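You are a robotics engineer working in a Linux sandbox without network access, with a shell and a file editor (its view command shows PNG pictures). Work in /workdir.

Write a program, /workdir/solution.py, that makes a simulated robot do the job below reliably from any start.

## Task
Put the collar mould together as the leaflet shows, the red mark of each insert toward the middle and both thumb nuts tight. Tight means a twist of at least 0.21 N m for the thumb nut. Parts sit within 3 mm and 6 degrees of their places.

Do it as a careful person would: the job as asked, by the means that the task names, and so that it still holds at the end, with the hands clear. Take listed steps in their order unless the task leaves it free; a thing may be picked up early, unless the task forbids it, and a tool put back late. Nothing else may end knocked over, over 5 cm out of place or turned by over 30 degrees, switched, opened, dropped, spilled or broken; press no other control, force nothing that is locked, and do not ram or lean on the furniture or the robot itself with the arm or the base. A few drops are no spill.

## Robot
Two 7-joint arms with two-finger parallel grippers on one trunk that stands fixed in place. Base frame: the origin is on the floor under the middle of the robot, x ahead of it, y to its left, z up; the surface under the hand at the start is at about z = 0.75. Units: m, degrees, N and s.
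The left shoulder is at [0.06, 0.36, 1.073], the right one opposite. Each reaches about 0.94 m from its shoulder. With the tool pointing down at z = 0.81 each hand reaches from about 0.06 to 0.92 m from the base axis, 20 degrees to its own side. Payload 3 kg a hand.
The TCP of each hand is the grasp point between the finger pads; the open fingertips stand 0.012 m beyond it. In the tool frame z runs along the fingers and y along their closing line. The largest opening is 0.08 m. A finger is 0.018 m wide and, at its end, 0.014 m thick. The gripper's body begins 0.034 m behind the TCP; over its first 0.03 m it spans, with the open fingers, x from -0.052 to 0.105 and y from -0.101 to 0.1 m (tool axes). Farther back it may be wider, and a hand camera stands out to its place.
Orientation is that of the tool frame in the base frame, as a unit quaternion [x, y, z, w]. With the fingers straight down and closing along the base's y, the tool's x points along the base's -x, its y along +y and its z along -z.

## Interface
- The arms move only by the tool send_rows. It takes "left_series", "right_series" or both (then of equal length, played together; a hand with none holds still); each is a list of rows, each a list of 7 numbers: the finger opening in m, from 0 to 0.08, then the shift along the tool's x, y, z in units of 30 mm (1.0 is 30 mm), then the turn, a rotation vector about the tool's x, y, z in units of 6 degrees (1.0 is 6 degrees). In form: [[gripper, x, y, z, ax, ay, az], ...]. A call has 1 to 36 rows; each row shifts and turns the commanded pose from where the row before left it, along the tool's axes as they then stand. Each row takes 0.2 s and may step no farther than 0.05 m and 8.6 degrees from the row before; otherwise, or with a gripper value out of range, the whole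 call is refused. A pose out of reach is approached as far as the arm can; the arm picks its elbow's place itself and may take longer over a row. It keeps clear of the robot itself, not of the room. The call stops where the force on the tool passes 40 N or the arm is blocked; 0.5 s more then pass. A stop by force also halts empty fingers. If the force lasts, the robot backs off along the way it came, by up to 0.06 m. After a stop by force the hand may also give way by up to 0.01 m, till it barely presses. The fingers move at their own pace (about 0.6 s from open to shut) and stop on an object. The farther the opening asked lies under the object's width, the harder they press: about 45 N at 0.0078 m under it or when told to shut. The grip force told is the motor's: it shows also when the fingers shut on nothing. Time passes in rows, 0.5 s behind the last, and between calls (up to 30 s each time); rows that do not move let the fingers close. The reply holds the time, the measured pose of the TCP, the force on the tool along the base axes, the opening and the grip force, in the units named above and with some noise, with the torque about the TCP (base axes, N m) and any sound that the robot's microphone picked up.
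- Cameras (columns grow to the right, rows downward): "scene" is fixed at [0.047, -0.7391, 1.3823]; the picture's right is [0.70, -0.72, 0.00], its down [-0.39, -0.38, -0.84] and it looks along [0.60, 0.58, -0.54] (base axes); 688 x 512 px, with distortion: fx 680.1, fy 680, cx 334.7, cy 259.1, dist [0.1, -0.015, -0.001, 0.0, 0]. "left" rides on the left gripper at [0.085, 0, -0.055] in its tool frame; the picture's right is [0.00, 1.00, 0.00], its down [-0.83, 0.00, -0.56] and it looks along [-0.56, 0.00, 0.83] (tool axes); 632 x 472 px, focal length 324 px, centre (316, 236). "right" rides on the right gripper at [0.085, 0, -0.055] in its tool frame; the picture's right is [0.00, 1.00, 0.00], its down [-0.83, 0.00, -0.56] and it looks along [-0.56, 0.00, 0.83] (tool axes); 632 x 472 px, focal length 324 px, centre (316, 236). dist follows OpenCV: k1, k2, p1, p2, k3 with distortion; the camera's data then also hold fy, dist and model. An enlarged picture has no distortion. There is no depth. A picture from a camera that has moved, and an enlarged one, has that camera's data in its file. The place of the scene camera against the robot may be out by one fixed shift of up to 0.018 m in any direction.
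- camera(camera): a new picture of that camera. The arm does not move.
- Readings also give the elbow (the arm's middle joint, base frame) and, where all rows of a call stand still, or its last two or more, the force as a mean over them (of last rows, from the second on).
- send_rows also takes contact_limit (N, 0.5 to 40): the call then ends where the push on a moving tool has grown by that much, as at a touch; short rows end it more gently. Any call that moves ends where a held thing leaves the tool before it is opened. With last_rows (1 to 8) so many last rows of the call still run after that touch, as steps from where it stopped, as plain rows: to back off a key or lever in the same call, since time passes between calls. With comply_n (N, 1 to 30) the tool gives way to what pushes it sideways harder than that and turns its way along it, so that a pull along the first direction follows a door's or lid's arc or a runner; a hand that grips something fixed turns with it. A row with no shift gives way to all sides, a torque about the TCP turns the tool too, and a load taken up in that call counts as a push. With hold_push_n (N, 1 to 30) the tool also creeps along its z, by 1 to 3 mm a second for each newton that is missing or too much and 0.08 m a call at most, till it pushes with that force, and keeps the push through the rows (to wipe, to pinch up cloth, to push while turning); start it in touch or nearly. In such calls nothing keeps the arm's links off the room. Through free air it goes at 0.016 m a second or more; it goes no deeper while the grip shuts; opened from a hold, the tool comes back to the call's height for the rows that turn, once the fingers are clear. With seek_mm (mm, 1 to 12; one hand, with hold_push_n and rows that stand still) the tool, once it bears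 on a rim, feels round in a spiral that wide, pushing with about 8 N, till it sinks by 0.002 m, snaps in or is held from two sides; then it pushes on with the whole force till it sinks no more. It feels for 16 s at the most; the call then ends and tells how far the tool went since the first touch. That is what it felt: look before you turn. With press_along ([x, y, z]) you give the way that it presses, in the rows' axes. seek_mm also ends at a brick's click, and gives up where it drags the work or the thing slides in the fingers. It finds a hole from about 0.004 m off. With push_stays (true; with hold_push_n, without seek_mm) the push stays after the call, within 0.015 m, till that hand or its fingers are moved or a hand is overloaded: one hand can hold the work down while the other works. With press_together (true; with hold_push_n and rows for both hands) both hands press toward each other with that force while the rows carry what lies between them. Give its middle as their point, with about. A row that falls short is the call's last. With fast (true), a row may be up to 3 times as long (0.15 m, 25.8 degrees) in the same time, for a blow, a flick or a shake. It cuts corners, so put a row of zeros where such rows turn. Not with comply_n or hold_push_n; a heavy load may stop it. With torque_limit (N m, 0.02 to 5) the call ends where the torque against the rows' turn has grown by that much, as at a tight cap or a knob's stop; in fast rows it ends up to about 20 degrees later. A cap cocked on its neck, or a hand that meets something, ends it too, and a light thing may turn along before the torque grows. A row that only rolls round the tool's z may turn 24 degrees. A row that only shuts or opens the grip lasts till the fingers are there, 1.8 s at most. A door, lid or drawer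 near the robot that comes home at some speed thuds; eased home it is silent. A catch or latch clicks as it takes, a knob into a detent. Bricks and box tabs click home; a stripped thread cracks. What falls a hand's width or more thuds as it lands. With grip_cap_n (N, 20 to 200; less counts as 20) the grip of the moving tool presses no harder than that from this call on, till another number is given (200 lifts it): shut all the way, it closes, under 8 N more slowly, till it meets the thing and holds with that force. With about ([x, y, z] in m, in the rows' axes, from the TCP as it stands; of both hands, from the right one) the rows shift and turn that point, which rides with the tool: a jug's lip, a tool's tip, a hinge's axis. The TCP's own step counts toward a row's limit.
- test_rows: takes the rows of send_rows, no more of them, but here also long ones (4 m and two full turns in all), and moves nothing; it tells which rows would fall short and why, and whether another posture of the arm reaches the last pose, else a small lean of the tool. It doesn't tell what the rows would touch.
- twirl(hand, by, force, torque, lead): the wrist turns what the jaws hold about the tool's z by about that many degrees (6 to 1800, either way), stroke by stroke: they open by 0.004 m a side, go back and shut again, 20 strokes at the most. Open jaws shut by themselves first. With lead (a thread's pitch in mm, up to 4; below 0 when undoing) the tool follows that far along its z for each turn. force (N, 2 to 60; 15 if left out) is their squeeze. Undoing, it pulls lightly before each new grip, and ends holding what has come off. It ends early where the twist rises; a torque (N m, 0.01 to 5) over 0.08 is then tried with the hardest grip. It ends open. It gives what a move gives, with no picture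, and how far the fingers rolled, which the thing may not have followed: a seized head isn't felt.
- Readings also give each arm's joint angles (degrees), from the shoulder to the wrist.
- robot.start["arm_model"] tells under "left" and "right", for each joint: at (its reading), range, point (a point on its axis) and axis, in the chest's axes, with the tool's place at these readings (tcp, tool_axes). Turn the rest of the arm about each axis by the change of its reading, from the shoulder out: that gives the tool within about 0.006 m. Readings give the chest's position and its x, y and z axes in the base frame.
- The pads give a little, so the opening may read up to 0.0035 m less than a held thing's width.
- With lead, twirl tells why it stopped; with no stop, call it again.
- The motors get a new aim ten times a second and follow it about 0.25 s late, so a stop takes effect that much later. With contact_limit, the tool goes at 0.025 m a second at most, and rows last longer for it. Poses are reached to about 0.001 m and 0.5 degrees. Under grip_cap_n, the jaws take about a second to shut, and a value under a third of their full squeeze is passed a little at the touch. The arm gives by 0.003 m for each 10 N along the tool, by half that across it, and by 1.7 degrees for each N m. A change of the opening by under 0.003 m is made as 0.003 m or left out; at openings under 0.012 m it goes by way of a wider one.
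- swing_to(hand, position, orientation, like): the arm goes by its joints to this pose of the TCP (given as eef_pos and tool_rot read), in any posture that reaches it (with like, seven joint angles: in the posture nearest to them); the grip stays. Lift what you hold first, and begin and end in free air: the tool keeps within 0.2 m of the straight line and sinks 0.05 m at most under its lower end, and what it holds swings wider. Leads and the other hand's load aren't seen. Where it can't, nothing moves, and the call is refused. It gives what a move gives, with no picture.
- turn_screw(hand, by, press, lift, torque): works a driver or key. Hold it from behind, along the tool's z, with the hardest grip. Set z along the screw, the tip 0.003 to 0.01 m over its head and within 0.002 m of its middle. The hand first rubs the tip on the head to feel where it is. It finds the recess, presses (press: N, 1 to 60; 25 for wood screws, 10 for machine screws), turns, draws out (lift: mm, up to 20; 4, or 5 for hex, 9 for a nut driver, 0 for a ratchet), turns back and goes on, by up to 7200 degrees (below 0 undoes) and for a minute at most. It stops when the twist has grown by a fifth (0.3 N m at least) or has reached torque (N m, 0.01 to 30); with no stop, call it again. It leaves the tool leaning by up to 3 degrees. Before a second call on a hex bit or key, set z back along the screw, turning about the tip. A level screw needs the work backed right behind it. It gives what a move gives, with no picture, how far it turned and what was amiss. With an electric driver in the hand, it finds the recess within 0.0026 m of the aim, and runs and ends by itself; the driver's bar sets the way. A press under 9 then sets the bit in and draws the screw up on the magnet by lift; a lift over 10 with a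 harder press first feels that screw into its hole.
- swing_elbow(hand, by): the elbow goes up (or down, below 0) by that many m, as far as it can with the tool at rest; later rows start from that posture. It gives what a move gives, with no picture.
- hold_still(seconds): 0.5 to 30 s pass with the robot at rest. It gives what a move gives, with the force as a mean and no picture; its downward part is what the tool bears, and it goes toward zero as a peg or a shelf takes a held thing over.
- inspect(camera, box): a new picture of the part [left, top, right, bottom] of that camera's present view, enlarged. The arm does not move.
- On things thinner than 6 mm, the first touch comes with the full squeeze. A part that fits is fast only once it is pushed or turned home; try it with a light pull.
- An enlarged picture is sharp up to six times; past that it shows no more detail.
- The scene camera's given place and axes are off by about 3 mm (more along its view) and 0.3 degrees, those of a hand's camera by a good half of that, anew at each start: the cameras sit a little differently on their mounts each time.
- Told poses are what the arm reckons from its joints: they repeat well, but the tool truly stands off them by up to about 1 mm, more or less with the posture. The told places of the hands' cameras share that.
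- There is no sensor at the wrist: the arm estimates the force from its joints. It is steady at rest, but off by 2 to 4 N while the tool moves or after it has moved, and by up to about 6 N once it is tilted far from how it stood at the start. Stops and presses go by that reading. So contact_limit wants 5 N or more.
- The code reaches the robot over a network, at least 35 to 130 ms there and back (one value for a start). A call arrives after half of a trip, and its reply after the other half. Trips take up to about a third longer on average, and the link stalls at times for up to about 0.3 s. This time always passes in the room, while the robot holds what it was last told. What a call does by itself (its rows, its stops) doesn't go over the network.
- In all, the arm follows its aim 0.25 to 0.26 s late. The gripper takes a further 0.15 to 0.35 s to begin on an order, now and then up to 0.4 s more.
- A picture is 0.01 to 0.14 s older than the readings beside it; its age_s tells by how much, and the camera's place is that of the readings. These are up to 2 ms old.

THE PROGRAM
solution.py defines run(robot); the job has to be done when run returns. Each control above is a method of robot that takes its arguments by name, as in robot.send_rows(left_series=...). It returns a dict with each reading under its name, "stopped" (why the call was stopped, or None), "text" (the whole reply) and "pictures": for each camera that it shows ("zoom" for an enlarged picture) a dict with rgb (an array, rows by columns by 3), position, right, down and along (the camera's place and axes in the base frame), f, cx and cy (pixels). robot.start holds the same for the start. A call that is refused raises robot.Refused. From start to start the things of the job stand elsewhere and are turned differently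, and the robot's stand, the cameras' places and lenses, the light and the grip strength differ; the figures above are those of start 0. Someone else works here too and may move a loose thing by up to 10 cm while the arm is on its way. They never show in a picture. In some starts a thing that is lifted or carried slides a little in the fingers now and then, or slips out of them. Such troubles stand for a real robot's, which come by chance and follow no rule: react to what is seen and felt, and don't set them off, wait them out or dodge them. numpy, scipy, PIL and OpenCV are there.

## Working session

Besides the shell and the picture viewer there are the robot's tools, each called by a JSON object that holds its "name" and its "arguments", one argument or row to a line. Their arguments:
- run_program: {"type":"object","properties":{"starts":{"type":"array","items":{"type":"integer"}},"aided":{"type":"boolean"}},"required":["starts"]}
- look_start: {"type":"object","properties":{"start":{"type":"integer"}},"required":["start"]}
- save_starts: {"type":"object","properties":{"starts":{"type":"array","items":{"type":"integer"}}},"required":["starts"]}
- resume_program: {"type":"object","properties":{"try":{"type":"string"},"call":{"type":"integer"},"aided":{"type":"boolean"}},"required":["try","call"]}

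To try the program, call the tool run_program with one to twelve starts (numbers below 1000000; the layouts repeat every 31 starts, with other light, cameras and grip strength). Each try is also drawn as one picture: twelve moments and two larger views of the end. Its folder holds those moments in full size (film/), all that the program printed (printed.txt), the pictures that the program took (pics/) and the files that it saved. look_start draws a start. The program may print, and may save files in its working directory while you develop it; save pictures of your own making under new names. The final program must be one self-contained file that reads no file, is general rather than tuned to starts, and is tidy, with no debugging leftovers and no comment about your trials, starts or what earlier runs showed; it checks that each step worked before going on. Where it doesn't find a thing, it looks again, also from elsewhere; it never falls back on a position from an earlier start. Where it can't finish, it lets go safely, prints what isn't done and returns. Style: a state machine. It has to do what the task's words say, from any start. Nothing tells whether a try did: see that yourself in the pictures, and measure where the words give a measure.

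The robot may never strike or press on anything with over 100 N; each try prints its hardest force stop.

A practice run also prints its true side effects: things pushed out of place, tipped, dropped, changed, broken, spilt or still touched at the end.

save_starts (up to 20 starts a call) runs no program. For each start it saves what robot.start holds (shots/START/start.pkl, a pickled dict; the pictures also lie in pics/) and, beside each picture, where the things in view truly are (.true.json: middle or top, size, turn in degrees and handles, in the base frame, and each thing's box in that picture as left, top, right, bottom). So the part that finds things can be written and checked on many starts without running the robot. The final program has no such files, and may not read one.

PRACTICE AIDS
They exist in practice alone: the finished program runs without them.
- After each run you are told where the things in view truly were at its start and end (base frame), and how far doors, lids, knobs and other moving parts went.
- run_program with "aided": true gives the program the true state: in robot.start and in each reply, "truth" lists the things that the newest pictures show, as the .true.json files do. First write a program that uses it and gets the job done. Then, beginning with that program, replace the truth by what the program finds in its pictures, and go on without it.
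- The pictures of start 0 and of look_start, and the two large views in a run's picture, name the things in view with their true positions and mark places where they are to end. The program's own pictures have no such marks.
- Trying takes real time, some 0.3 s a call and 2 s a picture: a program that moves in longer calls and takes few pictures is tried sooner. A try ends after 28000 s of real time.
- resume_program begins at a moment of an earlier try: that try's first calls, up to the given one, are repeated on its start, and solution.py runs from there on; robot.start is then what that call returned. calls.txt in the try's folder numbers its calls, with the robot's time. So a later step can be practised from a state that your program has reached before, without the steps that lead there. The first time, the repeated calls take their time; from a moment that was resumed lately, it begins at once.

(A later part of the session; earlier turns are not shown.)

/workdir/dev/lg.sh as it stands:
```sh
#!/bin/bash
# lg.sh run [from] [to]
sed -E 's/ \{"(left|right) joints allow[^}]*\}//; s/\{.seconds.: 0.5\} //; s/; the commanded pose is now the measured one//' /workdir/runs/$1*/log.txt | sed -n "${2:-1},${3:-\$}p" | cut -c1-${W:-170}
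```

```bash
cd /workdir && W=230 dev/lg.sh 044_start135 354 425
```

```text
PRINT the sprue bush is not where it was
HUNT t=310 call 268
  #270 312.2 l send_7  (625.1 27.2 84.0 y-52.0 t0.3) o59.8 g0 F[-2  1  0] T-0.17 el[281 233 527]   
  #271 314.2 l send_7  (620.1 26.1 96.7 y0.1 t0.4) o59.8 g0 F[-3  2  1] T-0.11 el[258 210 535]   
  #272 315.3 l hold_0 (620.2 26.0 96.7 y-0.2 t0.4) o59.8 g0 F[-3  2  1] T-0.12 el[258 210 535]   
  #276 317.4 l send_6  (625.7 31.1 96.7 y-45.3 t0.1) o59.8 g0 F[-2  2  1] T-0.25 el[273 232 535]   
  #277 319.2 l send_6  (629.8 36.6 95.4 y-90.2 t0.2) o59.8 g0 F[-1  1  1] T-0.22 el[287 254 533]   
  #278 320.3 l hold_0 (629.7 36.6 96.1 y-90.0 t0.0) o59.8 g0 F[-2  2  0] T-0.20 el[286 254 533]   
    PART case 0 sprue bush tilt 64 bearing 130 at [634.1  20.1  10.9] in base [31.7 98.6 10.9] truth off [-0.1  0.9  0.1] tilt 64
HUNT t=320 call 280
CHOOSE t=320 call 280
  leg mould base left cost 0.5 grasp (709.5 112.1 46.0 y-73.3 t0.0) goal (771.9 13.9 0.0 y91.4 t0.0) table
APPROACH t=320 call 282
  #283 332.9 l send_3  (708.9 112.6 92.4 y-73.3 t0.5) o67.6 g0 F[-2  1  0] T-0.10 el[316 268 504]   
  #284 333.9 l hold_0 (709.2 112.2 93.3 y-73.4 t0.3) o67.6 g0 F[-2  0  0] T-0.10 el[316 268 504]   
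    fit v[70] n2042 (737.4 16.7 -0.5 y106.7 t0.0) moved [-0.3 -0.6 -0.5] share 0.77
GRASP t=334 call 285
  #286 335.4 l send_3  (709.6 110.7 58.1 y-73.1 t0.3) o67.6 g0 F[0 3 0] T-0.15 el[326 263 487]   
  #287 336.6 l send_3 {'contact_limit': 9} (709.3 111.2 46.8 y-73.1 t0.3) o67.6 g0 F[1 3 1] T-0.15 el[329 262 480]   
  #288 338.4 l send_1  (709.4 111.2 46.6 y-73.5 t0.2) o55.9 g31 F[-1  2  2] T-0.14 el[329 262 480]   
DRAG t=338 call 288
  #289 341.3 l send_12  (765.6 112.3 46.2 y-88.4 t0.4) o55.9 g30 F[-15   5   3] T-0.01 el[356 268 427]   
  #290 342.1 l send_1  (765.5 112.3 46.2 y-88.4 t0.3) o55.9 g30 F[-2  2 -1] T-0.08 el[355 268 428]   
RELEASE t=342 call 290
  #291 343.3 l send_1  (765.5 112.2 46.2 y-88.4 t0.6) o67.9 g0 F[-2  3  0] T-0.09 el[356 268 427]   
  #292 344.7 l send_4  (765.1 112.1 90.7 y-88.4 t0.6) o67.9 g0 F[-2  3 -2] T-0.24 el[347 272 452]   
SURVEY t=345 call 292
  #293 345.6 l send_1  (765.3 112.2 93.5 y-88.4 t0.6) o67.9 g0 F[-1  3 -1] T-0.21 el[346 272 453]   
  #294 347.4 l send_6  (681.9 201.2 236.5 y-43.8 t0.3) o67.9 g0 F[-2  1  0] T-0.22 el[243 310 589]   
  #295 349.1 l send_6  (600.4 289.9 379.6 y0.0 t0.2) o67.9 g0 F[-2  3  0] T-0.10 el[127 353 643]   
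  #296 350.6 l send_4  (679.4 160.0 326.4 y-0.3 t8.0) o79.8 g0 F[-2  1  0] T-0.10 el[251 297 581]   
  #297 351.6 l hold_0 (679.4 159.9 325.8 y-0.3 t7.9) o79.8 g0 F[ 0  1 -1] T-0.09 el[250 298 581]   
  #299 354.0 r send_4  (680.5 -160.7 326.6 y-0.2 t8.1) o80.0 g0 F[-2  0  1] T-0.01 el[ 251 -295  580]   
  #300 355.1 r hold_0 (680.5 -160.7 326.6 y-0.2 t8.1) o80.0 g0 F[-2  0  1] T0.00 el[ 251 -295  580]   
  #302 359.4 l send_4  (719.5 289.5 325.2 y0.0 t8.3) o79.8 g0 F[-2  1  2] T-0.12 el[272 330 569]   
  #303 360.5 l hold_0 (720.4 290.1 325.0 y0.1 t8.3) o79.8 g0 F[-1  1  2] T-0.17 el[273 330 569]   
  #305 363.1 r send_5  (720.8 -338.7 324.0 y0.2 t7.9) o80.0 g0 F[-2  1  0] T-0.01 el[ 271 -336  571]   
  #306 364.2 r hold_0 (720.8 -338.9 323.7 y0.2 t8.0) o80.0 g0 F[-2  0  0] T0.00 el[ 271 -336  571]   
  #308 370.9 l send_5  (699.8 122.8 325.2 y0.2 t8.1) o79.8 g0 F[-2  2  0] T-0.03 el[275 277 555]   
  #309 372.6 l send_4  (736.5 40.3 325.8 y-0.3 t7.6) o79.8 g0 F[-2  1  0] T-0.17 el[343 232 425]   row 4 (row 4: the arm is stretched; short by 0.013 m and 0.0 degrees) 
PRINT survey: the left hand fell short
RECOVER t=373 call 309
SURVEY t=373 call 309
  #310 374.5 l send_5  (648.9 148.0 348.7 y0.0 t4.7) o79.8 g0 F[-2  2  2] T-0.12 el[213 303 606]   
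  #311 376.1 l send_4  (599.9 289.9 380.7 y0.1 t0.3) o79.8 g0 F[-1  2  1] T-0.20 el[127 353 643]   
  #312 378.3 l send_4  (679.3 161.4 324.7 y-0.5 t8.1) o79.8 g0 F[-2  3  0] T-0.15 el[250 297 581]   
  #313 379.4 l hold_0 (679.3 161.3 324.7 y-0.5 t8.1) o79.8 g0 F[-2  3  0] T-0.15 el[250 297 581]   
  #315 381.1 r send_5  (680.3 -160.7 324.3 y-0.1 t7.9) o80.0 g0 F[-1 -1  1] T0.09 el[ 249 -292  580]   
  #316 382.2 r hold_0 (679.8 -159.5 324.4 y-0.2 t7.9) o80.0 g0 F[-1 -1  1] T0.00 el[ 249 -292  581]   
  #318 386.9 l send_4  (719.9 287.8 324.6 y-0.0 t8.0) o79.8 g0 F[-2  2  0] T-0.15 el[272 328 569]   
  #319 388.0 l hold_0 (720.0 287.8 324.7 y-0.0 t8.0) o79.8 g0 F[-2  2  0] T-0.15 el[272 328 569]   
  #321 389.7 r send_5  (720.5 -340.3 324.7 y0.1 t8.0) o80.0 g0 F[-2  0  0] T0.15 el[ 270 -339  572]   
  #322 390.8 r hold_0 (720.5 -340.6 324.5 y-0.0 t7.9) o80.0 g0 F[-1 -1  0] T0.15 el[ 270 -338  572]   
  #324 398.3 l send_5  (700.5 124.3 324.7 y0.2 t8.0) o79.8 g0 F[-2  3  0] T-0.09 el[276 281 555]   
  #325 400.6 l send_4  (734.9 39.5 324.5 y0.2 t7.8) o79.8 g0 F[0 2 0] T-0.12 el[343 231 422]   row 4 (row 4: the arm is stretched; short by 0.015 m and 0.0 degrees) 
PRINT survey: the left hand fell short
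RECOVER t=401 call 325
SURVEY t=401 call 325
  #326 403.2 l send_5  (649.4 147.2 348.0 y0.2 t4.7) o79.8 g0 F[-1  2  0] T0.00 el[213 300 605]   
  #327 404.6 l send_4  (600.7 290.5 379.4 y-0.5 t0.4) o79.8 g0 F[0 2 0] T-0.11 el[127 354 643]   
  #328 406.0 l send_4  (680.5 160.0 325.3 y0.1 t8.2) o79.8 g0 F[-2  0  1] T-0.11 el[251 293 579]   
  #329 407.1 l hold_0 (680.2 159.9 324.4 y0.1 t8.2) o79.8 g0 F[-2  0  0] T-0.11 el[251 293 580]   
  #331 408.9 r send_5  (679.7 -161.0 325.8 y-0.1 t7.9) o80.0 g0 F[ 0 -2  1] T0.14 el[ 249 -294  581]   
  #332 409.9 r hold_0 (679.7 -160.2 325.8 y-0.0 t7.9) o80.0 g0 F[ 0 -1  0] T0.05 el[ 249 -294  581]   
  #334 413.8 l send_4  (720.1 290.3 325.5 y0.0 t7.7) o79.8 g0 F[-2  1  2] T-0.09 el[270 327 571]   
  #335 414.8 l hold_0 (720.2 290.2 325.2 y0.1 t7.7) o79.8 g0 F[-1  2  1] T-0.05 el[270 327 571]   
  #337 416.6 r send_5  (720.1 -339.6 324.8 y0.1 t8.0) o80.0 g0 F[0 0 1] T0.04 el[ 270 -340  572]   
  #338 417.6 r hold_0 (720.1 -339.5 324.5 y-0.0 t7.9) o80.0 g0 F[0 0 0] T0.06 el[ 270 -340  572]   
  #340 425.5 l send_5  (699.9 124.6 326.4 y0.1 t8.1) o79.8 g0 F[-2  2 -1] T-0.15 el[274 276 555]   
  #341 427.7 l send_4  (735.1 38.7 324.7 y-0.2 t7.6) o79.8 g0 F[-2  2  0] T-0.07 el[343 231 422]   row 4 (row 4: the arm is stretched; short by 0.014 m and 0.0 degrees) 
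PRINT survey: the left hand fell short
RECOVER t=428 call 341
```

```bash
cd /workdir && cat dev/z_dev.py | head -150; cat src/f_room.py
```

```text
# ---- development instrumentation
import pickle, traceback
_SH = []; _LOG = open('log.txt', 'w'); _T = {'t': 0, 'state': '', 'truth': []}
def _log(*a): print(*a, file=_LOG, flush=True)
np.set_printoptions(precision=1, suppress=True, linewidth=200)
def _p(P): return '(%.1f %.1f %.1f y%.1f t%.1f)' % (*P[:3, 3], yaw_of(P), min(tilt_of(P), 180 - tilt_of(P))) if P is not None else 'None'
_print = print
def print(*a, **k):
    _print(*a, **k)
    if 'file' not in k: _print('PRINT', *a, file=_LOG, flush=True)
class _Spy:
    def __init__(s, r): s.r = r; s.start = r.start; s.Refused = r.Refused; s.n = 0; s.side = 'left'
    def __getattr__(s, name):
        def call(**k):
            r = getattr(s.r, name)(**k); s.n += 1; _T['t'] = r.get('time', _T['t']); _T['n'] = s.n
            if r.get('truth'): _T['truth'] = r['truth']
            side = k.get('hand') or k.get('camera') or ('left' if 'left_series' in k else 'right' if 'right_series' in k else s.side); s.side = side
            opt = {a: b for a, b in k.items() if not a.endswith('series') and a not in ('hand', 'camera', 'box', 'press_along')}
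            ex = {a: r[a] for a in r if not a.startswith(("left", "right", "chest", "stopped")) and a not in ('stopped', 'text', 'time', 'truth', 'pictures')}
            if name in ('camera', 'inspect'): return r
            if name == 'test_rows':
                if 'every row is in reach' not in r: _log('  #%d test %s %d' % (s.n, side, len(k[side + '_series'])), r['text'][:700].replace('\n', ' | '))
                return r
            P = frame(np.array(r[side + '_eef_pos']) * 1000 - TABLE_ORIGIN, Rotation.from_quat(r[side + '_tool_rot']).as_matrix())
            _log('  #%d %.1f %s %s%d %s %s o%.1f g%.0f F%s T%.2f el%s' % (s.n, r['time'], side[0], name[:5], len(k.get(side + '_series', [])), opt or '', _p(P), r[side + '_opening'] * 1000, r[side + '_grasp_force'], np.round(r[side + '_ft_force']).astype(int), r[side + '_torque'][2], np.round(np.array(r[side + '_elbow']) * 1000 - TABLE_ORIGIN).astype(int)), ('j%s' % np.round(r[side + '_joint angles'][4:]).astype(int)) if r[side + '_joint angles'][5] < 25 else '', r['stopped'] or '', *[b for a, b in r.items() if 'out of reach' in a and name != 'swing_elbow'], ex or '')
            return r
        return call
_vinit = View.__init__
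def _vi(self, picture, tool, opening, mount=None):
    _vinit(self, picture, tool, opening, mount); self.idx = len(_SH)
    _SH.append((_T['state'], {k: picture[k] for k in ('rgb', 'position', 'right', 'down', 'along', 'f', 'cx', 'cy')}, tool, opening, mount, _T['truth']))
View.__init__ = _vi
_fit = fit
def fit(views, shape, pose, *a, **k):
    r = _fit(views, shape, pose, *a, **k)
    if _T['state'] != 'survey' and not _T.get('quiet'):
        _log('    fit v%s n%d' % ([v.idx for v in views], len(shape.points)), _p(r[0]), 'moved', r[0][:3, 3] - pose[:3, 3], 'share %.2f' % r[1])
    return r
_mark = toward_mark
def toward_mark(views, pose):
    r = _mark(views, pose)
    if _T['state'] != 'survey': _log('    mark %.0f plain %.2f' % (yaw_of(r[0]), r[1]))
    return r
_CASES = []
def _near(kind, point):
    ts = [t for t in _T['truth'] if t['name'] == kind.name]
    if not ts: return ''
    t = min(ts, key=lambda t: np.linalg.norm(np.array(t['centre']) * 1000 - TABLE_ORIGIN - point))
    return 'truth off %s tilt %s' % (np.array(t['centre']) * 1000 - TABLE_ORIGIN - point, t['tilt'])
_lp = locate_part
def locate_part(views, kind, point, others):
    _T['quiet'] = True
    try: r = _lp(views, kind, point, others)
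    finally: _T['quiet'] = False
    _CASES.append(([v.idx for v in views], kind.name, point, [(o.kind.name, o.pose) for o in others], [(s.kind.name, s.offset) for s in _T['job'].seats if s.filled], r))
    m = point if r is None else apply(r, kind.middle)
    _log('    PART case %d' % (len(_CASES) - 1), kind.name, 'None at' if r is None else 'tilt %.0f bearing %.0f at' % (tilt_of(r), bearing(r)), m, 'in base', apply(inverse(_T['job'].base.pose), m), _near(kind, m))
    return r
def _wrap(name):
    f = getattr(Job, name)
    def g(self):
        _T['state'] = name; _T['job'] = self; _T['nth'] = 0; _log('%s t=%.0f call %s' % (name.upper(), _T['t'], _T.get('n')))
        try: r = f(self)
        except Trouble: raise
        except Exception: _print('EXC', traceback.format_exc()[-700:]); _log(traceback.format_exc()); raise
        if name == 'survey':
            _log('  things', ' '.join('%s(%.0f %.0f y%.0f)' % (t.kind.name[:4], *t.place[:2], yaw_of(t.pose)) for t in self.things)); _log('  leads', [(l[0].name[:4], l[1], bool(l[2])) for l in self.leads]) if self.leads else 0
        if name == 'choose' and r == self.approach:
            l = self.leg; _log('  leg', l.thing.kind.name, l.side, 'cost %.1f' % l.cost, 'grasp', _p(l.grasp), 'goal', _p(l.goal), 'seat' if l.seat else 'table')
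        if name == 'aim': _log('  hold', self.hold[:3, 3], 'axis', np.degrees(self.hold[:2, 2]), 'target', _p(self.target), 'tool', _p(self.target @ inverse(self.hold)))
        return r
    g.__name__ = name; setattr(Job, name, g)
for _n in 'survey hunt choose approach shove grasp drag carry aim lower release note check take_nut run_down tighten recover finish'.split():
    if hasattr(Job, _n): _wrap(_n)
_run = run
def run(robot):
    try: _run(_Spy(robot))
    except Exception: _print(traceback.format_exc()[-900:]); _log(traceback.format_exc())
    finally: pickle.dump(_SH, open('sh.pkl', 'wb')); pickle.dump(_CASES, open('cases.pkl', 'wb')); _print('t=%.0f' % _T['t'])
_stroke = Job.stroke
def _st(self, angle, step, **options):
    r = _stroke(self, angle, step, **options)
    ts = [t for t in _T['truth'] if t['name'] == 'thumb nut']
    if ts:
        t = min(ts, key=lambda t: span(np.array(t['centre']) * 1000, self.hand.pose[:3, 3]))
        _log('    STROKE %d turned %.0f stop %d nut yaw %s z %s' % (angle, r[0], r[1], t['yaw'], t['centre'][2]))
    return r
Job.stroke = _st


# ---------------------------------------------------------------- reach and clearance

SHOULDERS = {"left": np.array([60.0, 360.0, 323.0]), "right": np.array([60.0, -360.0, 323.0])}
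FINGERTIP = 12.0
PITCHES = np.array([0, 10, -10, 20, -20, 29, -29, 37, -37, -44])


def tool_at(position, yaw=0.0, pitch=0.0):
    """A tool pose with the fingers down; a pitch above 0 points them away from the camera's side."""
    return frame(position, turn(UP * yaw) @ turn([0, -pitch, 0]) @ np.diag([-1.0, 1.0, -1.0]))


def resting_tool(side):
    return tool_at([600, 290 * np.sign(SHOULDERS[side][1]), 380])


def wrist_middle(side, positions):
    """The tool's yaw at these positions when the last joint is in the middle of its range."""
    out = positions - SHOULDERS[side]
    return np.degrees(np.arctan2(out[..., 1], out[..., 0])) + (-45 if side == "left" else 45)


def strain(side, tools):
    """How near each tool pose is to the arm's limits: 0 at ease, infinite beyond them."""
    positions, axes = tools[..., :3, 3], tools[..., :3, 2]
    cost = 0.0
    for lift in (0, 50):
        out = positions + UP * lift - 207 * axes - SHOULDERS[side]
        along = (out * axes).sum(-1)
        stretch = np.hypot(np.sqrt((out * out).sum(-1) - along ** 2) - 88, along)
        cost += np.where((stretch > 711) | (stretch < 275), np.inf, (np.maximum(np.abs(stretch - 500) - 170, 0) / 32) ** 2)
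    yaws = np.degrees(np.arctan2(-tools[..., 0, 1], tools[..., 1, 1]))
    twist = np.abs(wrap(yaws - wrist_middle(side, positions)))
    return cost + np.where(twist > 155, np.inf, np.maximum(twist - 115, 0) / 30 + twist / 1000)


@lru_cache(None)
def hand_outline(opening):
    """Points on the fingers and points on the gripper's body, in the tool's frame."""
    rows = [*itertools.product((0, 7, 14), (FINGERTIP, 3, -5)), (10, -14), (21, -14), (14, -26), (28, -26)]
    tips = [(x, side * (opening / 2 + y), z) for x in (-9, 0, 9) for side in (-1, 1) for y, z in rows]
    body = [(x * share, y, z) for x, z in ((24, -35), (32, -70), (32, -102)) for share in (-1, 0, 1)
            for y in np.linspace(-102, 102, 13)]
    body += [(-52, y, -46) for y in range(-60, 61, 15)]
    camera = [(x, y, z) for x, z in ((45, -65), (62, -50), (78, -34), (95, -38), (106, -55)) for y in (-18, 0, 18)]
    wrist = [(x, y, z) for x, y in ring(52, sides=12) for z in (-120, -180, -250)]
    return np.array(tips), np.array(body + camera + wrist, float)


class Relief:
    """The height of the things on the table, cell by cell, widened by several margins."""

    def __init__(self, things):
        height = np.zeros(CELLS.shape[:2], np.float32)
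        for thing in things:
            for corners, planes in thing.shape.solids:
                cells = np.round((apply(thing.pose, corners)[:, 1::-1] - CORNER[::-1]) / CELL).astype(np.int32)
                under = cv2.fillConvexPoly(np.zeros(height.shape, np.uint8), cv2.convexHull(cells), 1) > 0
                roofs = planes @ inverse(thing.pose)
                roofs = roofs[roofs[:, 2] > 0.1]
                tops = (-(CELLS[under] @ roofs[:, :3].T + roofs[:, 3]) / roofs[:, 2]).min(1)
                height[under] = np.maximum(height[under], tops)
        self.maps = {cells: cv2.dilate(height, cv2.getStructuringElement(cv2.MORPH_ELLIPSE, (2 * cells + 1,) * 2))
                     for cells in (0, 1, 3, 8)}

    def height(self, points, margin):
        cells = np.clip(np.round((points[..., :2] - CORNER) / CELL).astype(int), 0, np.array(CELLS.shape[:2]) - 1)
        return self.maps[margin][cells[..., 0], cells[..., 1]]

    def lift(self, tools, points, margin):
        """How far each tool pose has to rise for these points of the tool to be clear."""
        points = np.einsum("nij,kj->nki", tools[:, :3, :3], points) + tools[:, None, :3, 3]
        return (self.height(points, margin) - points[..., 2]).max(1)

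    def crowding(self, tools, opening, margin=1):
        """How near the open hand comes to things at each pose: 0 if clear, infinite if it touches."""
        tips, body = hand_outline(round(opening))
        touches = (self.lift(tools, tips, margin) > 0.5) | (self.lift(tools, body, 3) > -1)
        return np.where(touches, np.inf, 0.5 * (self.lift(tools, tips, 3) > 0.5) + (self.lift(tools, body, 8) > -6))

    def headroom(self, tools, opening, load):
        """How far each tool pose has to rise for the hand and the points of its load to travel freely."""
        tips, body = hand_outline(round(opening))
        low = np.vstack([tips, load])
        over_pins = PIN_HEIGHT - (tools[:, 2, :3] @ low.T).min(1) - tools[:, 2, 3]
        return np.max([self.lift(tools, low, 8), self.lift(tools, body, 3), over_pins], 0) + 12
```

```bash
cd /workdir && grep -n "PRINT\|TAKE_NUT\|RUN_DOWN\|TIGHTEN" runs/044_start139/log.txt | tail -30; n=$(grep -n "cannot be turned" runs/044_start139/log.txt | head -1 | cut -d: -f1); W=250 dev/lg.sh 044_start139 $((n-22)) $((n+4))
```

```text
51:PRINT the cavity insert is in its place
89:PRINT the cavity insert is in its place
129:PRINT the core pin is in its place
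164:PRINT the core pin is in its place
196:PRINT the guide pin is in its place
228:PRINT the guide pin is in its place
268:PRINT the cover plate is in its place
305:PRINT the sprue bush is in its place
338:PRINT the thumb nut is in its place
340:TAKE_NUT t=243 call 245
354:RUN_DOWN t=258 call 257
380:PRINT run_down: the nut cannot be turned: stopped in row 8 (right hand): the force on the tool passed its limit at 40 N (the readings are from after the stop); the commanded pose is now the measured one
407:TAKE_NUT t=350 call 297
420:RUN_DOWN t=365 call 308
424:PRINT run_down: the fingers do not hold the nut
451:TAKE_NUT t=403 call 333
464:RUN_DOWN t=418 call 344
470:TIGHTEN t=434 call 347
489:PRINT the thumb nut is tight
523:PRINT the thumb nut is in its place
525:TAKE_NUT t=488 call 385
536:RUN_DOWN t=499 call 394
563:TIGHTEN t=563 call 411
582:PRINT the thumb nut is tight
587:PRINT the mould is together and both nuts are tight
  #260 269.8 r send_12 {'torque_limit': 0.35} (501.9 21.3 75.2 y-44.5 t0.3) o30.4 g27 F[1 0 1] T0.05 el[ 172 -155  551]   
    STROKE 260 turned 260 stop 0 nut yaw -49.0 z 0.819
  #261 274.1 r send_13  (501.4 21.1 75.9 y-143.6 t0.4) o30.4 g27 F[ 1  1 -1] T0.14 el[ 258 -253  560]   
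  #262 277.1 r send_12 {'torque_limit': 0.35} (501.6 21.2 74.9 y-44.0 t0.1) o30.4 g27 F[0 0 0] T-0.12 el[ 172 -155  551]   
    STROKE 260 turned 260 stop 0 nut yaw 52.0 z 0.818
  #263 281.5 r send_13  (500.9 20.9 74.8 y-143.9 t0.3) o30.0 g27 F[0 2 0] T-0.08 el[ 257 -252  560]   
  #264 284.4 r send_12 {'torque_limit': 0.35} (501.9 20.9 73.9 y-44.4 t0.3) o30.0 g27 F[0 0 1] T0.07 el[ 174 -156  551]   
    STROKE 260 turned 260 stop 0 nut yaw 150.0 z 0.817
  #265 288.8 r send_13  (501.2 20.9 73.7 y-144.1 t0.1) o30.0 g27 F[ 1  0 -2] T-0.02 el[ 259 -252  559]   
  #266 291.9 r send_12 {'torque_limit': 0.35} (502.1 21.0 72.7 y-44.2 t0.1) o30.0 g27 F[ 0  1 -1] T0.12 el[ 172 -153  549]   
    STROKE 260 turned 260 stop 0 nut yaw -110.0 z 0.816
  #267 296.1 r send_13  (501.0 20.8 72.1 y-143.9 t0.2) o30.0 g27 F[ 2  0 -2] T-0.02 el[ 261 -254  558]   
  #268 299.5 r send_12 {'torque_limit': 0.35} (502.3 20.6 71.4 y-44.7 t0.3) o30.0 g27 F[ 5  1 -1] T-0.09 el[ 173 -154  549]   
    STROKE 260 turned 260 stop 0 nut yaw -11.0 z 0.815
  #269 303.8 r send_13  (501.4 21.1 72.0 y-143.5 t0.2) o30.4 g27 F[-1  0  0] T0.12 el[ 261 -254  557]   
  #270 306.8 r send_12 {'torque_limit': 0.35} (501.9 21.1 71.2 y-43.9 t0.0) o30.4 g27 F[0 1 0] T0.10 el[ 173 -153  549]   
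    STROKE 260 turned 260 stop 0 nut yaw 88.0 z 0.814
  #271 311.1 r send_13  (501.6 20.9 71.2 y-143.9 t0.3) o30.4 g28 F[1 1 0] T-0.05 el[ 260 -252  558]   
  #272 314.5 r send_12 {'torque_limit': 0.35} (501.4 21.4 70.6 y-44.2 t0.1) o30.0 g27 F[2 1 0] T0.01 el[ 174 -153  549]   
    STROKE 260 turned 260 stop 0 nut yaw -169.0 z 0.813
  #273 318.8 r send_13  (501.9 21.3 70.9 y-144.0 t0.5) o30.0 g28 F[3 0 1] T0.02 el[ 259 -251  557]   
  #274 321.0 r send_12 {'torque_limit': 0.35} (501.2 20.4 71.4 y84.0 t0.3) o30.4 g28 F[ 2  2 -2] T-0.09 el[ 219 -203  562]  stopped in row 8 (right hand): the force on the tool passed its limit at 40 N (the readings are from after the stop) {'stops s
PRINT run_down: the nut cannot be turned: stopped in row 8 (right hand): the force on the tool passed its limit at 40 N (the readings are from after the stop)
RECOVER t=321 call 274
  #275 321.9 r send_1  (501.2 20.4 71.4 y84.0 t0.4) o44.5 g0 F[ 0  1 -1] T-0.04 el[ 219 -203  562]   {'stops so far': '1, the hardest at 40 N'}
  #276 323.3 r send_4  (501.4 20.4 115.9 y84.0 t0.4) o44.5 g0 F[ 3  0 -1] T-0.08 el[ 203 -221  582]   {'stops so far': '1, the hardest at 40 N'}
SURVEY t=323 call 276
```

```bash
cd /workdir && python dev/tw.py | grep ^044; cat dev/tw2.py; cat build.sh
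```

```text
044_start124 g 37 z 72 260:139s/-29/-0.13 100:0s/-29/-0.11 100:0s/-29/-0.01 260:48s/-30/-0.04 90:89/-31/0.36
044_start124 g 38 z 73 260:99s/-14/-0.09 100:6s/-22/-0.12 100:3s/-21/0.04 260:56s/-28/0.06 90:59s/-28/0.00
044_start126 g 40 z 72 260:108s/-25/-0.12 100:0s/-28/0.05 100:1s/-29/-0.11 260:4s/-11/-0.10 90:26s/-29/-0.34
044_start126 g 39 z 72 260:111s/-27/-0.20 100:4s/-27/0.02 100:1s/-27/-0.21 260:30s/-12/-0.30 90:14s/-20/-0.20
044_start127 g 25 z 72 260:259/-15/0.23 260:22s/-24/-0.28 100:2s/-24/0.17 100:2s/-24/-0.06 260:18s/-20/-0.03 90:89/-24/0.35
044_start127 g 24 z 72 260:145s/-8/0.03 100:8s/-11/0.04 100:12s/-16/0.01 260:259/-27/0.18 90:90/-28/0.14
044_start128 g 24 z 71 260:147s/-25/-0.05 100:99/-26/0.42 100:7s/-26/0.25 100:8s/-26/0.10 260:126s/-28/-0.12 90:90/-28/0.14
044_start128 g 24 z 71 260:169s/-13/-0.08 100:2s/-11/-0.02 100:12s/-12/0.05 260:260/-25/0.11 90:49s/-25/0.18
044_start129 g 21 z 71 260:260/-27/0.00 100:17s/-28/-0.07 100:88s/-28/0.04 100:63s/-28/0.07 100:100/-28/0.10 100:100/-29/0.08 100:18s/-29/-0.21 260:260/-32/0.06 90:89/-32/0.27
044_start129 g 22 z 71 260:129s/-21/0.10 100:100/-21/-0.09 100:14s/-21/-0.19 100:100/-22/0.03 100:15s/-22/-0.17 260:66s/-25/0.00 90:90/-25/0.11
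044_start131 g 22 z 72 260:110s/-21/0.06 100:40s/-22/-0.07 100:70s/-23/0.04 100:40s/-23/0.05 100:17s/-23/-0.20 100:19s/-23/-0.04 260:260/-30/0.08 90:90/-30/0.13
044_start131 g 22 z 72 260:123s/-19/0.03 100:8s/-19/0.11 100:32s/-19/0.06 260:37s/-11/0.20 90:90/-19/0.15
044_start133 g 22 z 71 260:260/-28/0.27 260:216s/-30/-0.08 100:30s/-30/0.00 100:32s/-31/0.00 260:260/-34/0.19 90:90/-34/0.19
044_start133 g 21 z 72 260:260/-24/0.07 260:110s/-26/0.03 100:17s/-26/0.12 100:100/-26/-0.06 100:4s/-26/0.04 260:260/-29/-0.09 90:90/-29/0.17
044_start136 g 20 z 72 260:102s/-5/-0.14 100:99/-18/0.11 100:57s/-19/0.04 100:35s/-19/0.04 100:14s/-19/-0.16 260:225s/-28/-0.15 90:90/-28/0.08
044_start136 g 20 z 70 260:260/-21/-0.03 100:16s/-21/-0.02 100:100/-22/0.09 100:16s/-22/-0.08 260:260/-25/-0.04 90:89/-25/0.18
044_start137 g 42 z 72 260:113s/-14/0.02 100:3s/-15/-0.22 100:5s/-16/-0.15 260:19s/-32/-0.13 90:89/-33/0.56
044_start137 g 42 z 72 260:107s/-25/-0.38 100:0s/-28/-0.41 100:1s/-28/-0.31 260:6s/-13/-0.11 90:19s/-25/-0.17
044_start138 g 22 z 72 260:260/-23/0.17 100:14s/-23/0.23 100:38s/-24/0.21 100:15s/-24/0.10 260:260/-27/0.12 90:89/-28/0.26
044_start138 g 20 z 71 260:260/-19/0.16 100:78s/-19/0.10 100:100/-19/0.38 100:10s/-20/0.14 100:7s/-19/0.29 260:260/-23/0.14 90:90/-23/0.10
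044_start139 g 26 z 71 
044_start139 g 27 z 72 260:108s/-20/0.22 100:23s/-20/-0.02 100:15s/-17/-0.16 260:206s/-23/0.10 90:90/-24/0.29
import pickle,glob,sys,re
import numpy as np
for pat in sys.argv[1:]:
  for d in sorted(glob.glob(f'/workdir/runs/{pat}*/')):
    S=pickle.load(open(d+'sh.pkl','rb')); seq=[]
    g=max(int(x) for x in re.findall(r' o30\.\d g(\d+)',open(d+'log.txt').read()) or [0])
    for s in S[::1]:
        if s[0] in('check','take_nut','tighten'):
            ts=[t for t in s[5] if t['name']=='thumb nut' and np.hypot(t['centre'][0]*1000-s[2][0,3],t['centre'][1]*1000-s[2][1,3])<45 and t['centre'][2]>0.8]
            if ts: 
                e=(s[0],ts[0]['yaw'],ts[0]['centre'][2])
                if not seq or seq[-1]!=e: seq.append(e)
    out=[];y0=None
    for st,y,z in seq:
        if st=='check': y0=y
        elif st=='take_nut' and y0 is not None and y!=y0 and z>0.819: out.append('(moved %d)'%(y-y0))
        elif st=='tighten' and y0 is not None: out.append('%d'%((y-y0+180)%360-180))
    print(d.split('/')[-2],'g',g,' '.join(out))
#!/bin/bash
cd /workdir; cat src/[a-z]_*.py > solution.py
[ "$1" = final ] || cat dev/z_dev.py >> solution.py
python -m py_compile solution.py && python -m pyflakes solution.py 2>/dev/null | head
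```

```bash
cd /workdir && W=330 dev/lg.sh 044_start139 407 426;  W=250 dev/lg.sh 044_start139 451 490
```

```text
TAKE_NUT t=350 call 297
  #298 352.6 r send_7  (637.5 35.3 148.8 y56.5 t0.1) o42.1 g0 F[ 1 -2 -2] T0.02 el[ 266 -207  524]   {'stops so far': '1, the hardest at 40 N'}
  #299 354.5 r send_7  (590.1 29.7 138.1 y111.9 t0.2) o42.1 g0 F[ 1  1 -1] T0.11 el[ 256 -230  550]   {'stops so far': '1, the hardest at 40 N'}
  #300 356.5 r send_7  (542.1 25.6 128.2 y167.9 t0.1) o42.1 g0 F[ 1  0 -1] T0.05 el[ 249 -254  567]   {'stops so far': '1, the hardest at 40 N'}
  #301 358.2 r send_6  (501.0 19.7 121.0 y-144.4 t0.2) o42.1 g0 F[ 1 -1  0] T0.07 el[ 241 -270  580]   {'stops so far': '1, the hardest at 40 N'}
  #302 359.1 r swing0 {'by': 0.2} (501.4 19.8 120.8 y-144.7 t0.1) o42.1 g0 F[ 1 -1 -1] T0.03 el[ 241 -270  579]   {'stops so far': '1, the hardest at 40 N'}
  #303 360.1 r hold_0 (501.4 19.8 120.8 y-144.7 t0.1) o42.1 g0 F[ 1 -1 -1] T0.03 el[ 241 -270  579]   {'stops so far': '1, the hardest at 40 N'}
    fit v[71] n2210 (599.0 30.2 -0.9 y5.8 t0.0) moved [ 0.3 -0.3 -0.9] share 0.81
    fit v[71, 72] n184 (500.7 20.7 61.3 y5.8 t0.4) moved [-0.5  0.4  0.7] share 0.23
    fit v[71, 72] n184 (501.4 20.8 53.1 y5.8 t0.6) moved [0.2 0.5 0.1] share 0.84
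  #306 361.8 r send_3  (501.7 21.0 87.9 y-144.3 t0.1) o42.1 g0 F[ 1  0 -1] T0.06 el[ 258 -263  564]   {'stops so far': '1, the hardest at 40 N'}
  #307 363.1 r send_4 {'contact_limit': 9} (501.4 21.3 72.2 y-144.3 t0.1) o42.1 g0 F[1 1 0] T0.09 el[ 265 -259  556]   {'stops so far': '1, the hardest at 40 N'}
  #308 364.6 r send_1  (501.2 20.9 72.3 y-144.3 t0.2) o30.4 g26 F[ 1  1 -1] T0.12 el[ 265 -259  556]   {'stops so far': '1, the hardest at 40 N'}
RUN_DOWN t=365 call 308
  #309 370.2 r send_12 {'torque_limit': 0.35, 'hold_push_n': 4} (501.6 20.9 66.1 y-43.7 t0.1) o30.4 g27 F[ 2 -3  3] T0.31 el[ 189 -166  552]   {'stops so far': '1, the hardest at 40 N'}
    STROKE 260 turned 259 stop 0 nut yaw 85.0 z 0.813
  #310 372.2 r send_13  (501.3 21.4 66.5 y40.1 t0.5) o37.4 g0 F[0 1 1] T0.10 el[ 221 -200  558]  stopped in row 6 (right hand): the force on the tool passed its limit at 40 N (the readings are from after the stop) {'stops so far': '2, the hardest at 40 N'}
PRINT run_down: the fingers do not hold the nut
RECOVER t=372 call 310
  #311 373.3 r send_1  (501.3 21.4 66.5 y40.1 t0.4) o51.5 g0 F[0 1 0] T0.08 el[ 221 -200  558]   {'stops so far': '2, the hardest at 40 N'}
TAKE_NUT t=403 call 333
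  #334 405.8 r send_7  (637.9 34.7 145.7 y56.2 t0.3) o42.1 g0 F[ 1  0 -1] T0.05 el[ 269 -209  524]   {'stops so far': '2, the hardest at 40 N'}
  #335 407.7 r send_7  (589.2 30.4 135.0 y112.0 t0.2) o42.1 g0 F[ 3 -1  0] T-0.02 el[ 261 -235  548]   {'stops so far': '2, the hardest at 40 N'}
  #336 409.7 r send_7  (542.7 24.5 123.7 y167.7 t0.2) o42.1 g0 F[1 0 0] T0.19 el[ 254 -256  565]   {'stops so far': '2, the hardest at 40 N'}
  #337 411.6 r send_6  (501.5 19.7 112.7 y-144.5 t0.3) o42.1 g0 F[1 0 1] T-0.03 el[ 252 -276  574]   {'stops so far': '2, the hardest at 40 N'}
  #338 412.7 r swing0 {'by': 0.2} (501.5 19.6 112.6 y-144.5 t0.3) o42.1 g0 F[2 1 0] T0.06 el[ 227 -247  580]   {'stops so far': '2, the hardest at 40 N'}
  #339 413.8 r hold_0 (501.4 19.6 112.6 y-144.5 t0.2) o42.1 g0 F[ 2  1 -1] T0.09 el[ 227 -247  580]   {'stops so far': '2, the hardest at 40 N'}
    fit v[79] n2210 (598.7 30.5 -0.7 y6.0 t0.0) moved [ 0.  -0.3 -0.7] share 0.83
    fit v[79, 80] n184 (501.2 20.8 53.2 y6.0 t0.5) moved [ 0.3  0.5 -0.2] share 0.87
    fit v[79, 80] n184 (501.2 20.8 53.2 y6.0 t0.5) moved [ 0.3  0.5 -0.1] share 0.87
  #342 415.2 r send_2  (501.5 20.9 88.7 y-144.6 t0.2) o42.1 g0 F[ 1 -1 -1] T0.12 el[ 238 -240  569]   {'stops so far': '2, the hardest at 40 N'}
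  #343 416.5 r send_4 {'contact_limit': 9} (501.3 20.4 72.3 y-144.1 t0.2) o42.1 g0 F[ 1  0 -1] T-0.02 el[ 246 -235  561]   {'stops so far': '2, the hardest at 40 N'}
  #344 418.2 r send_1  (500.9 20.8 72.2 y-144.0 t0.1) o30.4 g27 F[-1  2 -1] T0.09 el[ 246 -235  561]   {'stops so far': '2, the hardest at 40 N'}
RUN_DOWN t=418 call 344
  #345 423.8 r send_12 {'torque_limit': 0.35, 'hold_push_n': 4} (501.4 20.6 71.4 y-43.7 t0.3) o30.4 g27 F[ 2 -1  4] T0.24 el[ 168 -149  547]   {'stops so far': '2, the hardest at 40 N'}
    STROKE 260 turned 259 stop 0 nut yaw 83.0 z 0.813
  #346 429.0 r send_13  (501.4 21.0 69.6 y-144.6 t0.4) o30.4 g27 F[ 1  1 -1] T0.08 el[ 257 -247  557]   {'stops so far': '2, the hardest at 40 N'}
  #347 433.6 r send_12 {'torque_limit': 0.35} (501.2 20.7 70.0 y-44.6 t0.1) o30.4 g27 F[1 1 2] T0.14 el[ 170 -149  547]   {'stops so far': '2, the hardest at 40 N'}
    STROKE 260 turned 260 stop 0 nut yaw 81.0 z 0.813
TIGHTEN t=434 call 347
  #348 437.9 r send_13  (500.4 20.5 70.1 y-144.3 t0.5) o30.4 g27 F[0 2 0] T0.02 el[ 257 -248  558]   {'stops so far': '2, the hardest at 40 N'}
  #349 439.4 r send_18 {'torque_limit': 0.26} (501.1 21.0 70.1 y-156.9 t0.2) o30.0 g27 F[ 1  2 -2] T-0.03 el[ 255 -244  558]  stopped in row 4 (right hand): the torque grew by the amount asked {'stops so far': '2, the hardest at 40 N'}
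    STROKE 100 turned 13 stop 1 nut yaw 81.0 z 0.813
  #350 441.0 r send_3  (501.1 21.1 70.3 y-144.0 t0.1) o30.4 g27 F[ 3 -2 -1] T-0.04 el[ 259 -250  557]   {'stops so far': '2, the hardest at 40 N'}
  #351 442.5 r send_18 {'torque_limit': 0.26} (501.3 21.1 70.3 y-156.1 t0.2) o30.0 g27 F[2 0 0] T0.04 el[ 256 -246  558]  stopped in row 4 (right hand): the torque grew by the amount asked {'stops so far': '2, the hardest at 40 N'}
    STROKE 100 turned 12 stop 1 nut yaw 81.0 z 0.813
  #352 444.8 r send_3  (501.1 21.2 70.3 y-143.6 t0.2) o30.4 g27 F[2 1 1] T-0.03 el[ 261 -251  557]   {'stops so far': '2, the hardest at 40 N'}
  #353 449.4 r send_12 {'torque_limit': 0.45} (501.0 20.8 70.6 y-43.8 t0.2) o30.0 g27 F[ 1 -1  1] T0.16 el[ 173 -153  549]   {'stops so far': '2, the hardest at 40 N'}
    STROKE 260 turned 260 stop 0 nut yaw 80.0 z 0.813
  #354 453.3 r send_13  (500.9 21.4 70.3 y-144.0 t0.2) o30.4 g27 F[-2  3 -1] T0.04 el[ 260 -251  557]   {'stops so far': '2, the hardest at 40 N'}
  #355 459.9 r send_20 {'torque_limit': 0.6} (500.9 20.7 70.3 y126.1 t0.1) o30.4 g27 F[ 2  1 -2] T0.01 el[ 232 -217  561]   {'stops so far': '2, the hardest at 40 N'}
    STROKE 90 turned 90 stop 0 nut yaw 80.0 z 0.813
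  #356 460.9 r send_1  (500.8 20.7 70.3 y125.6 t0.1) o42.5 g0 F[ 2  0 -2] T-0.10 el[ 232 -217  561]   {'stops so far': '2, the hardest at 40 N'}
  #357 462.2 r send_4  (501.6 20.8 115.5 y125.5 t0.1) o42.5 g0 F[ 2 -1 -2] T0.14 el[ 214 -233  581]   {'stops so far': '2, the hardest at 40 N'}
  #358 463.3 r hold_0 (501.6 20.9 115.3 y125.6 t0.1) o42.5 g0 F[ 2 -2 -2] T0.13 el[ 214 -233  581]   {'stops so far': '2, the hardest at 40 N'}
    fit v[81] n2210 (598.2 31.0 -0.1 y5.5 t0.0) moved [ 0.2 -0.2 -0.1] share 0.80
    fit v[81, 82] n184 (500.4 21.2 53.2 y5.5 t0.5) moved [ 0.1 -0.4 -0.7] share 0.83
    fit v[81, 82] n184 (500.5 21.1 53.2 y5.5 t0.2) moved [ 0.1 -0.5 -2.2] share 0.83
PRINT the thumb nut is tight
CHOOSE t=463 call 360
```

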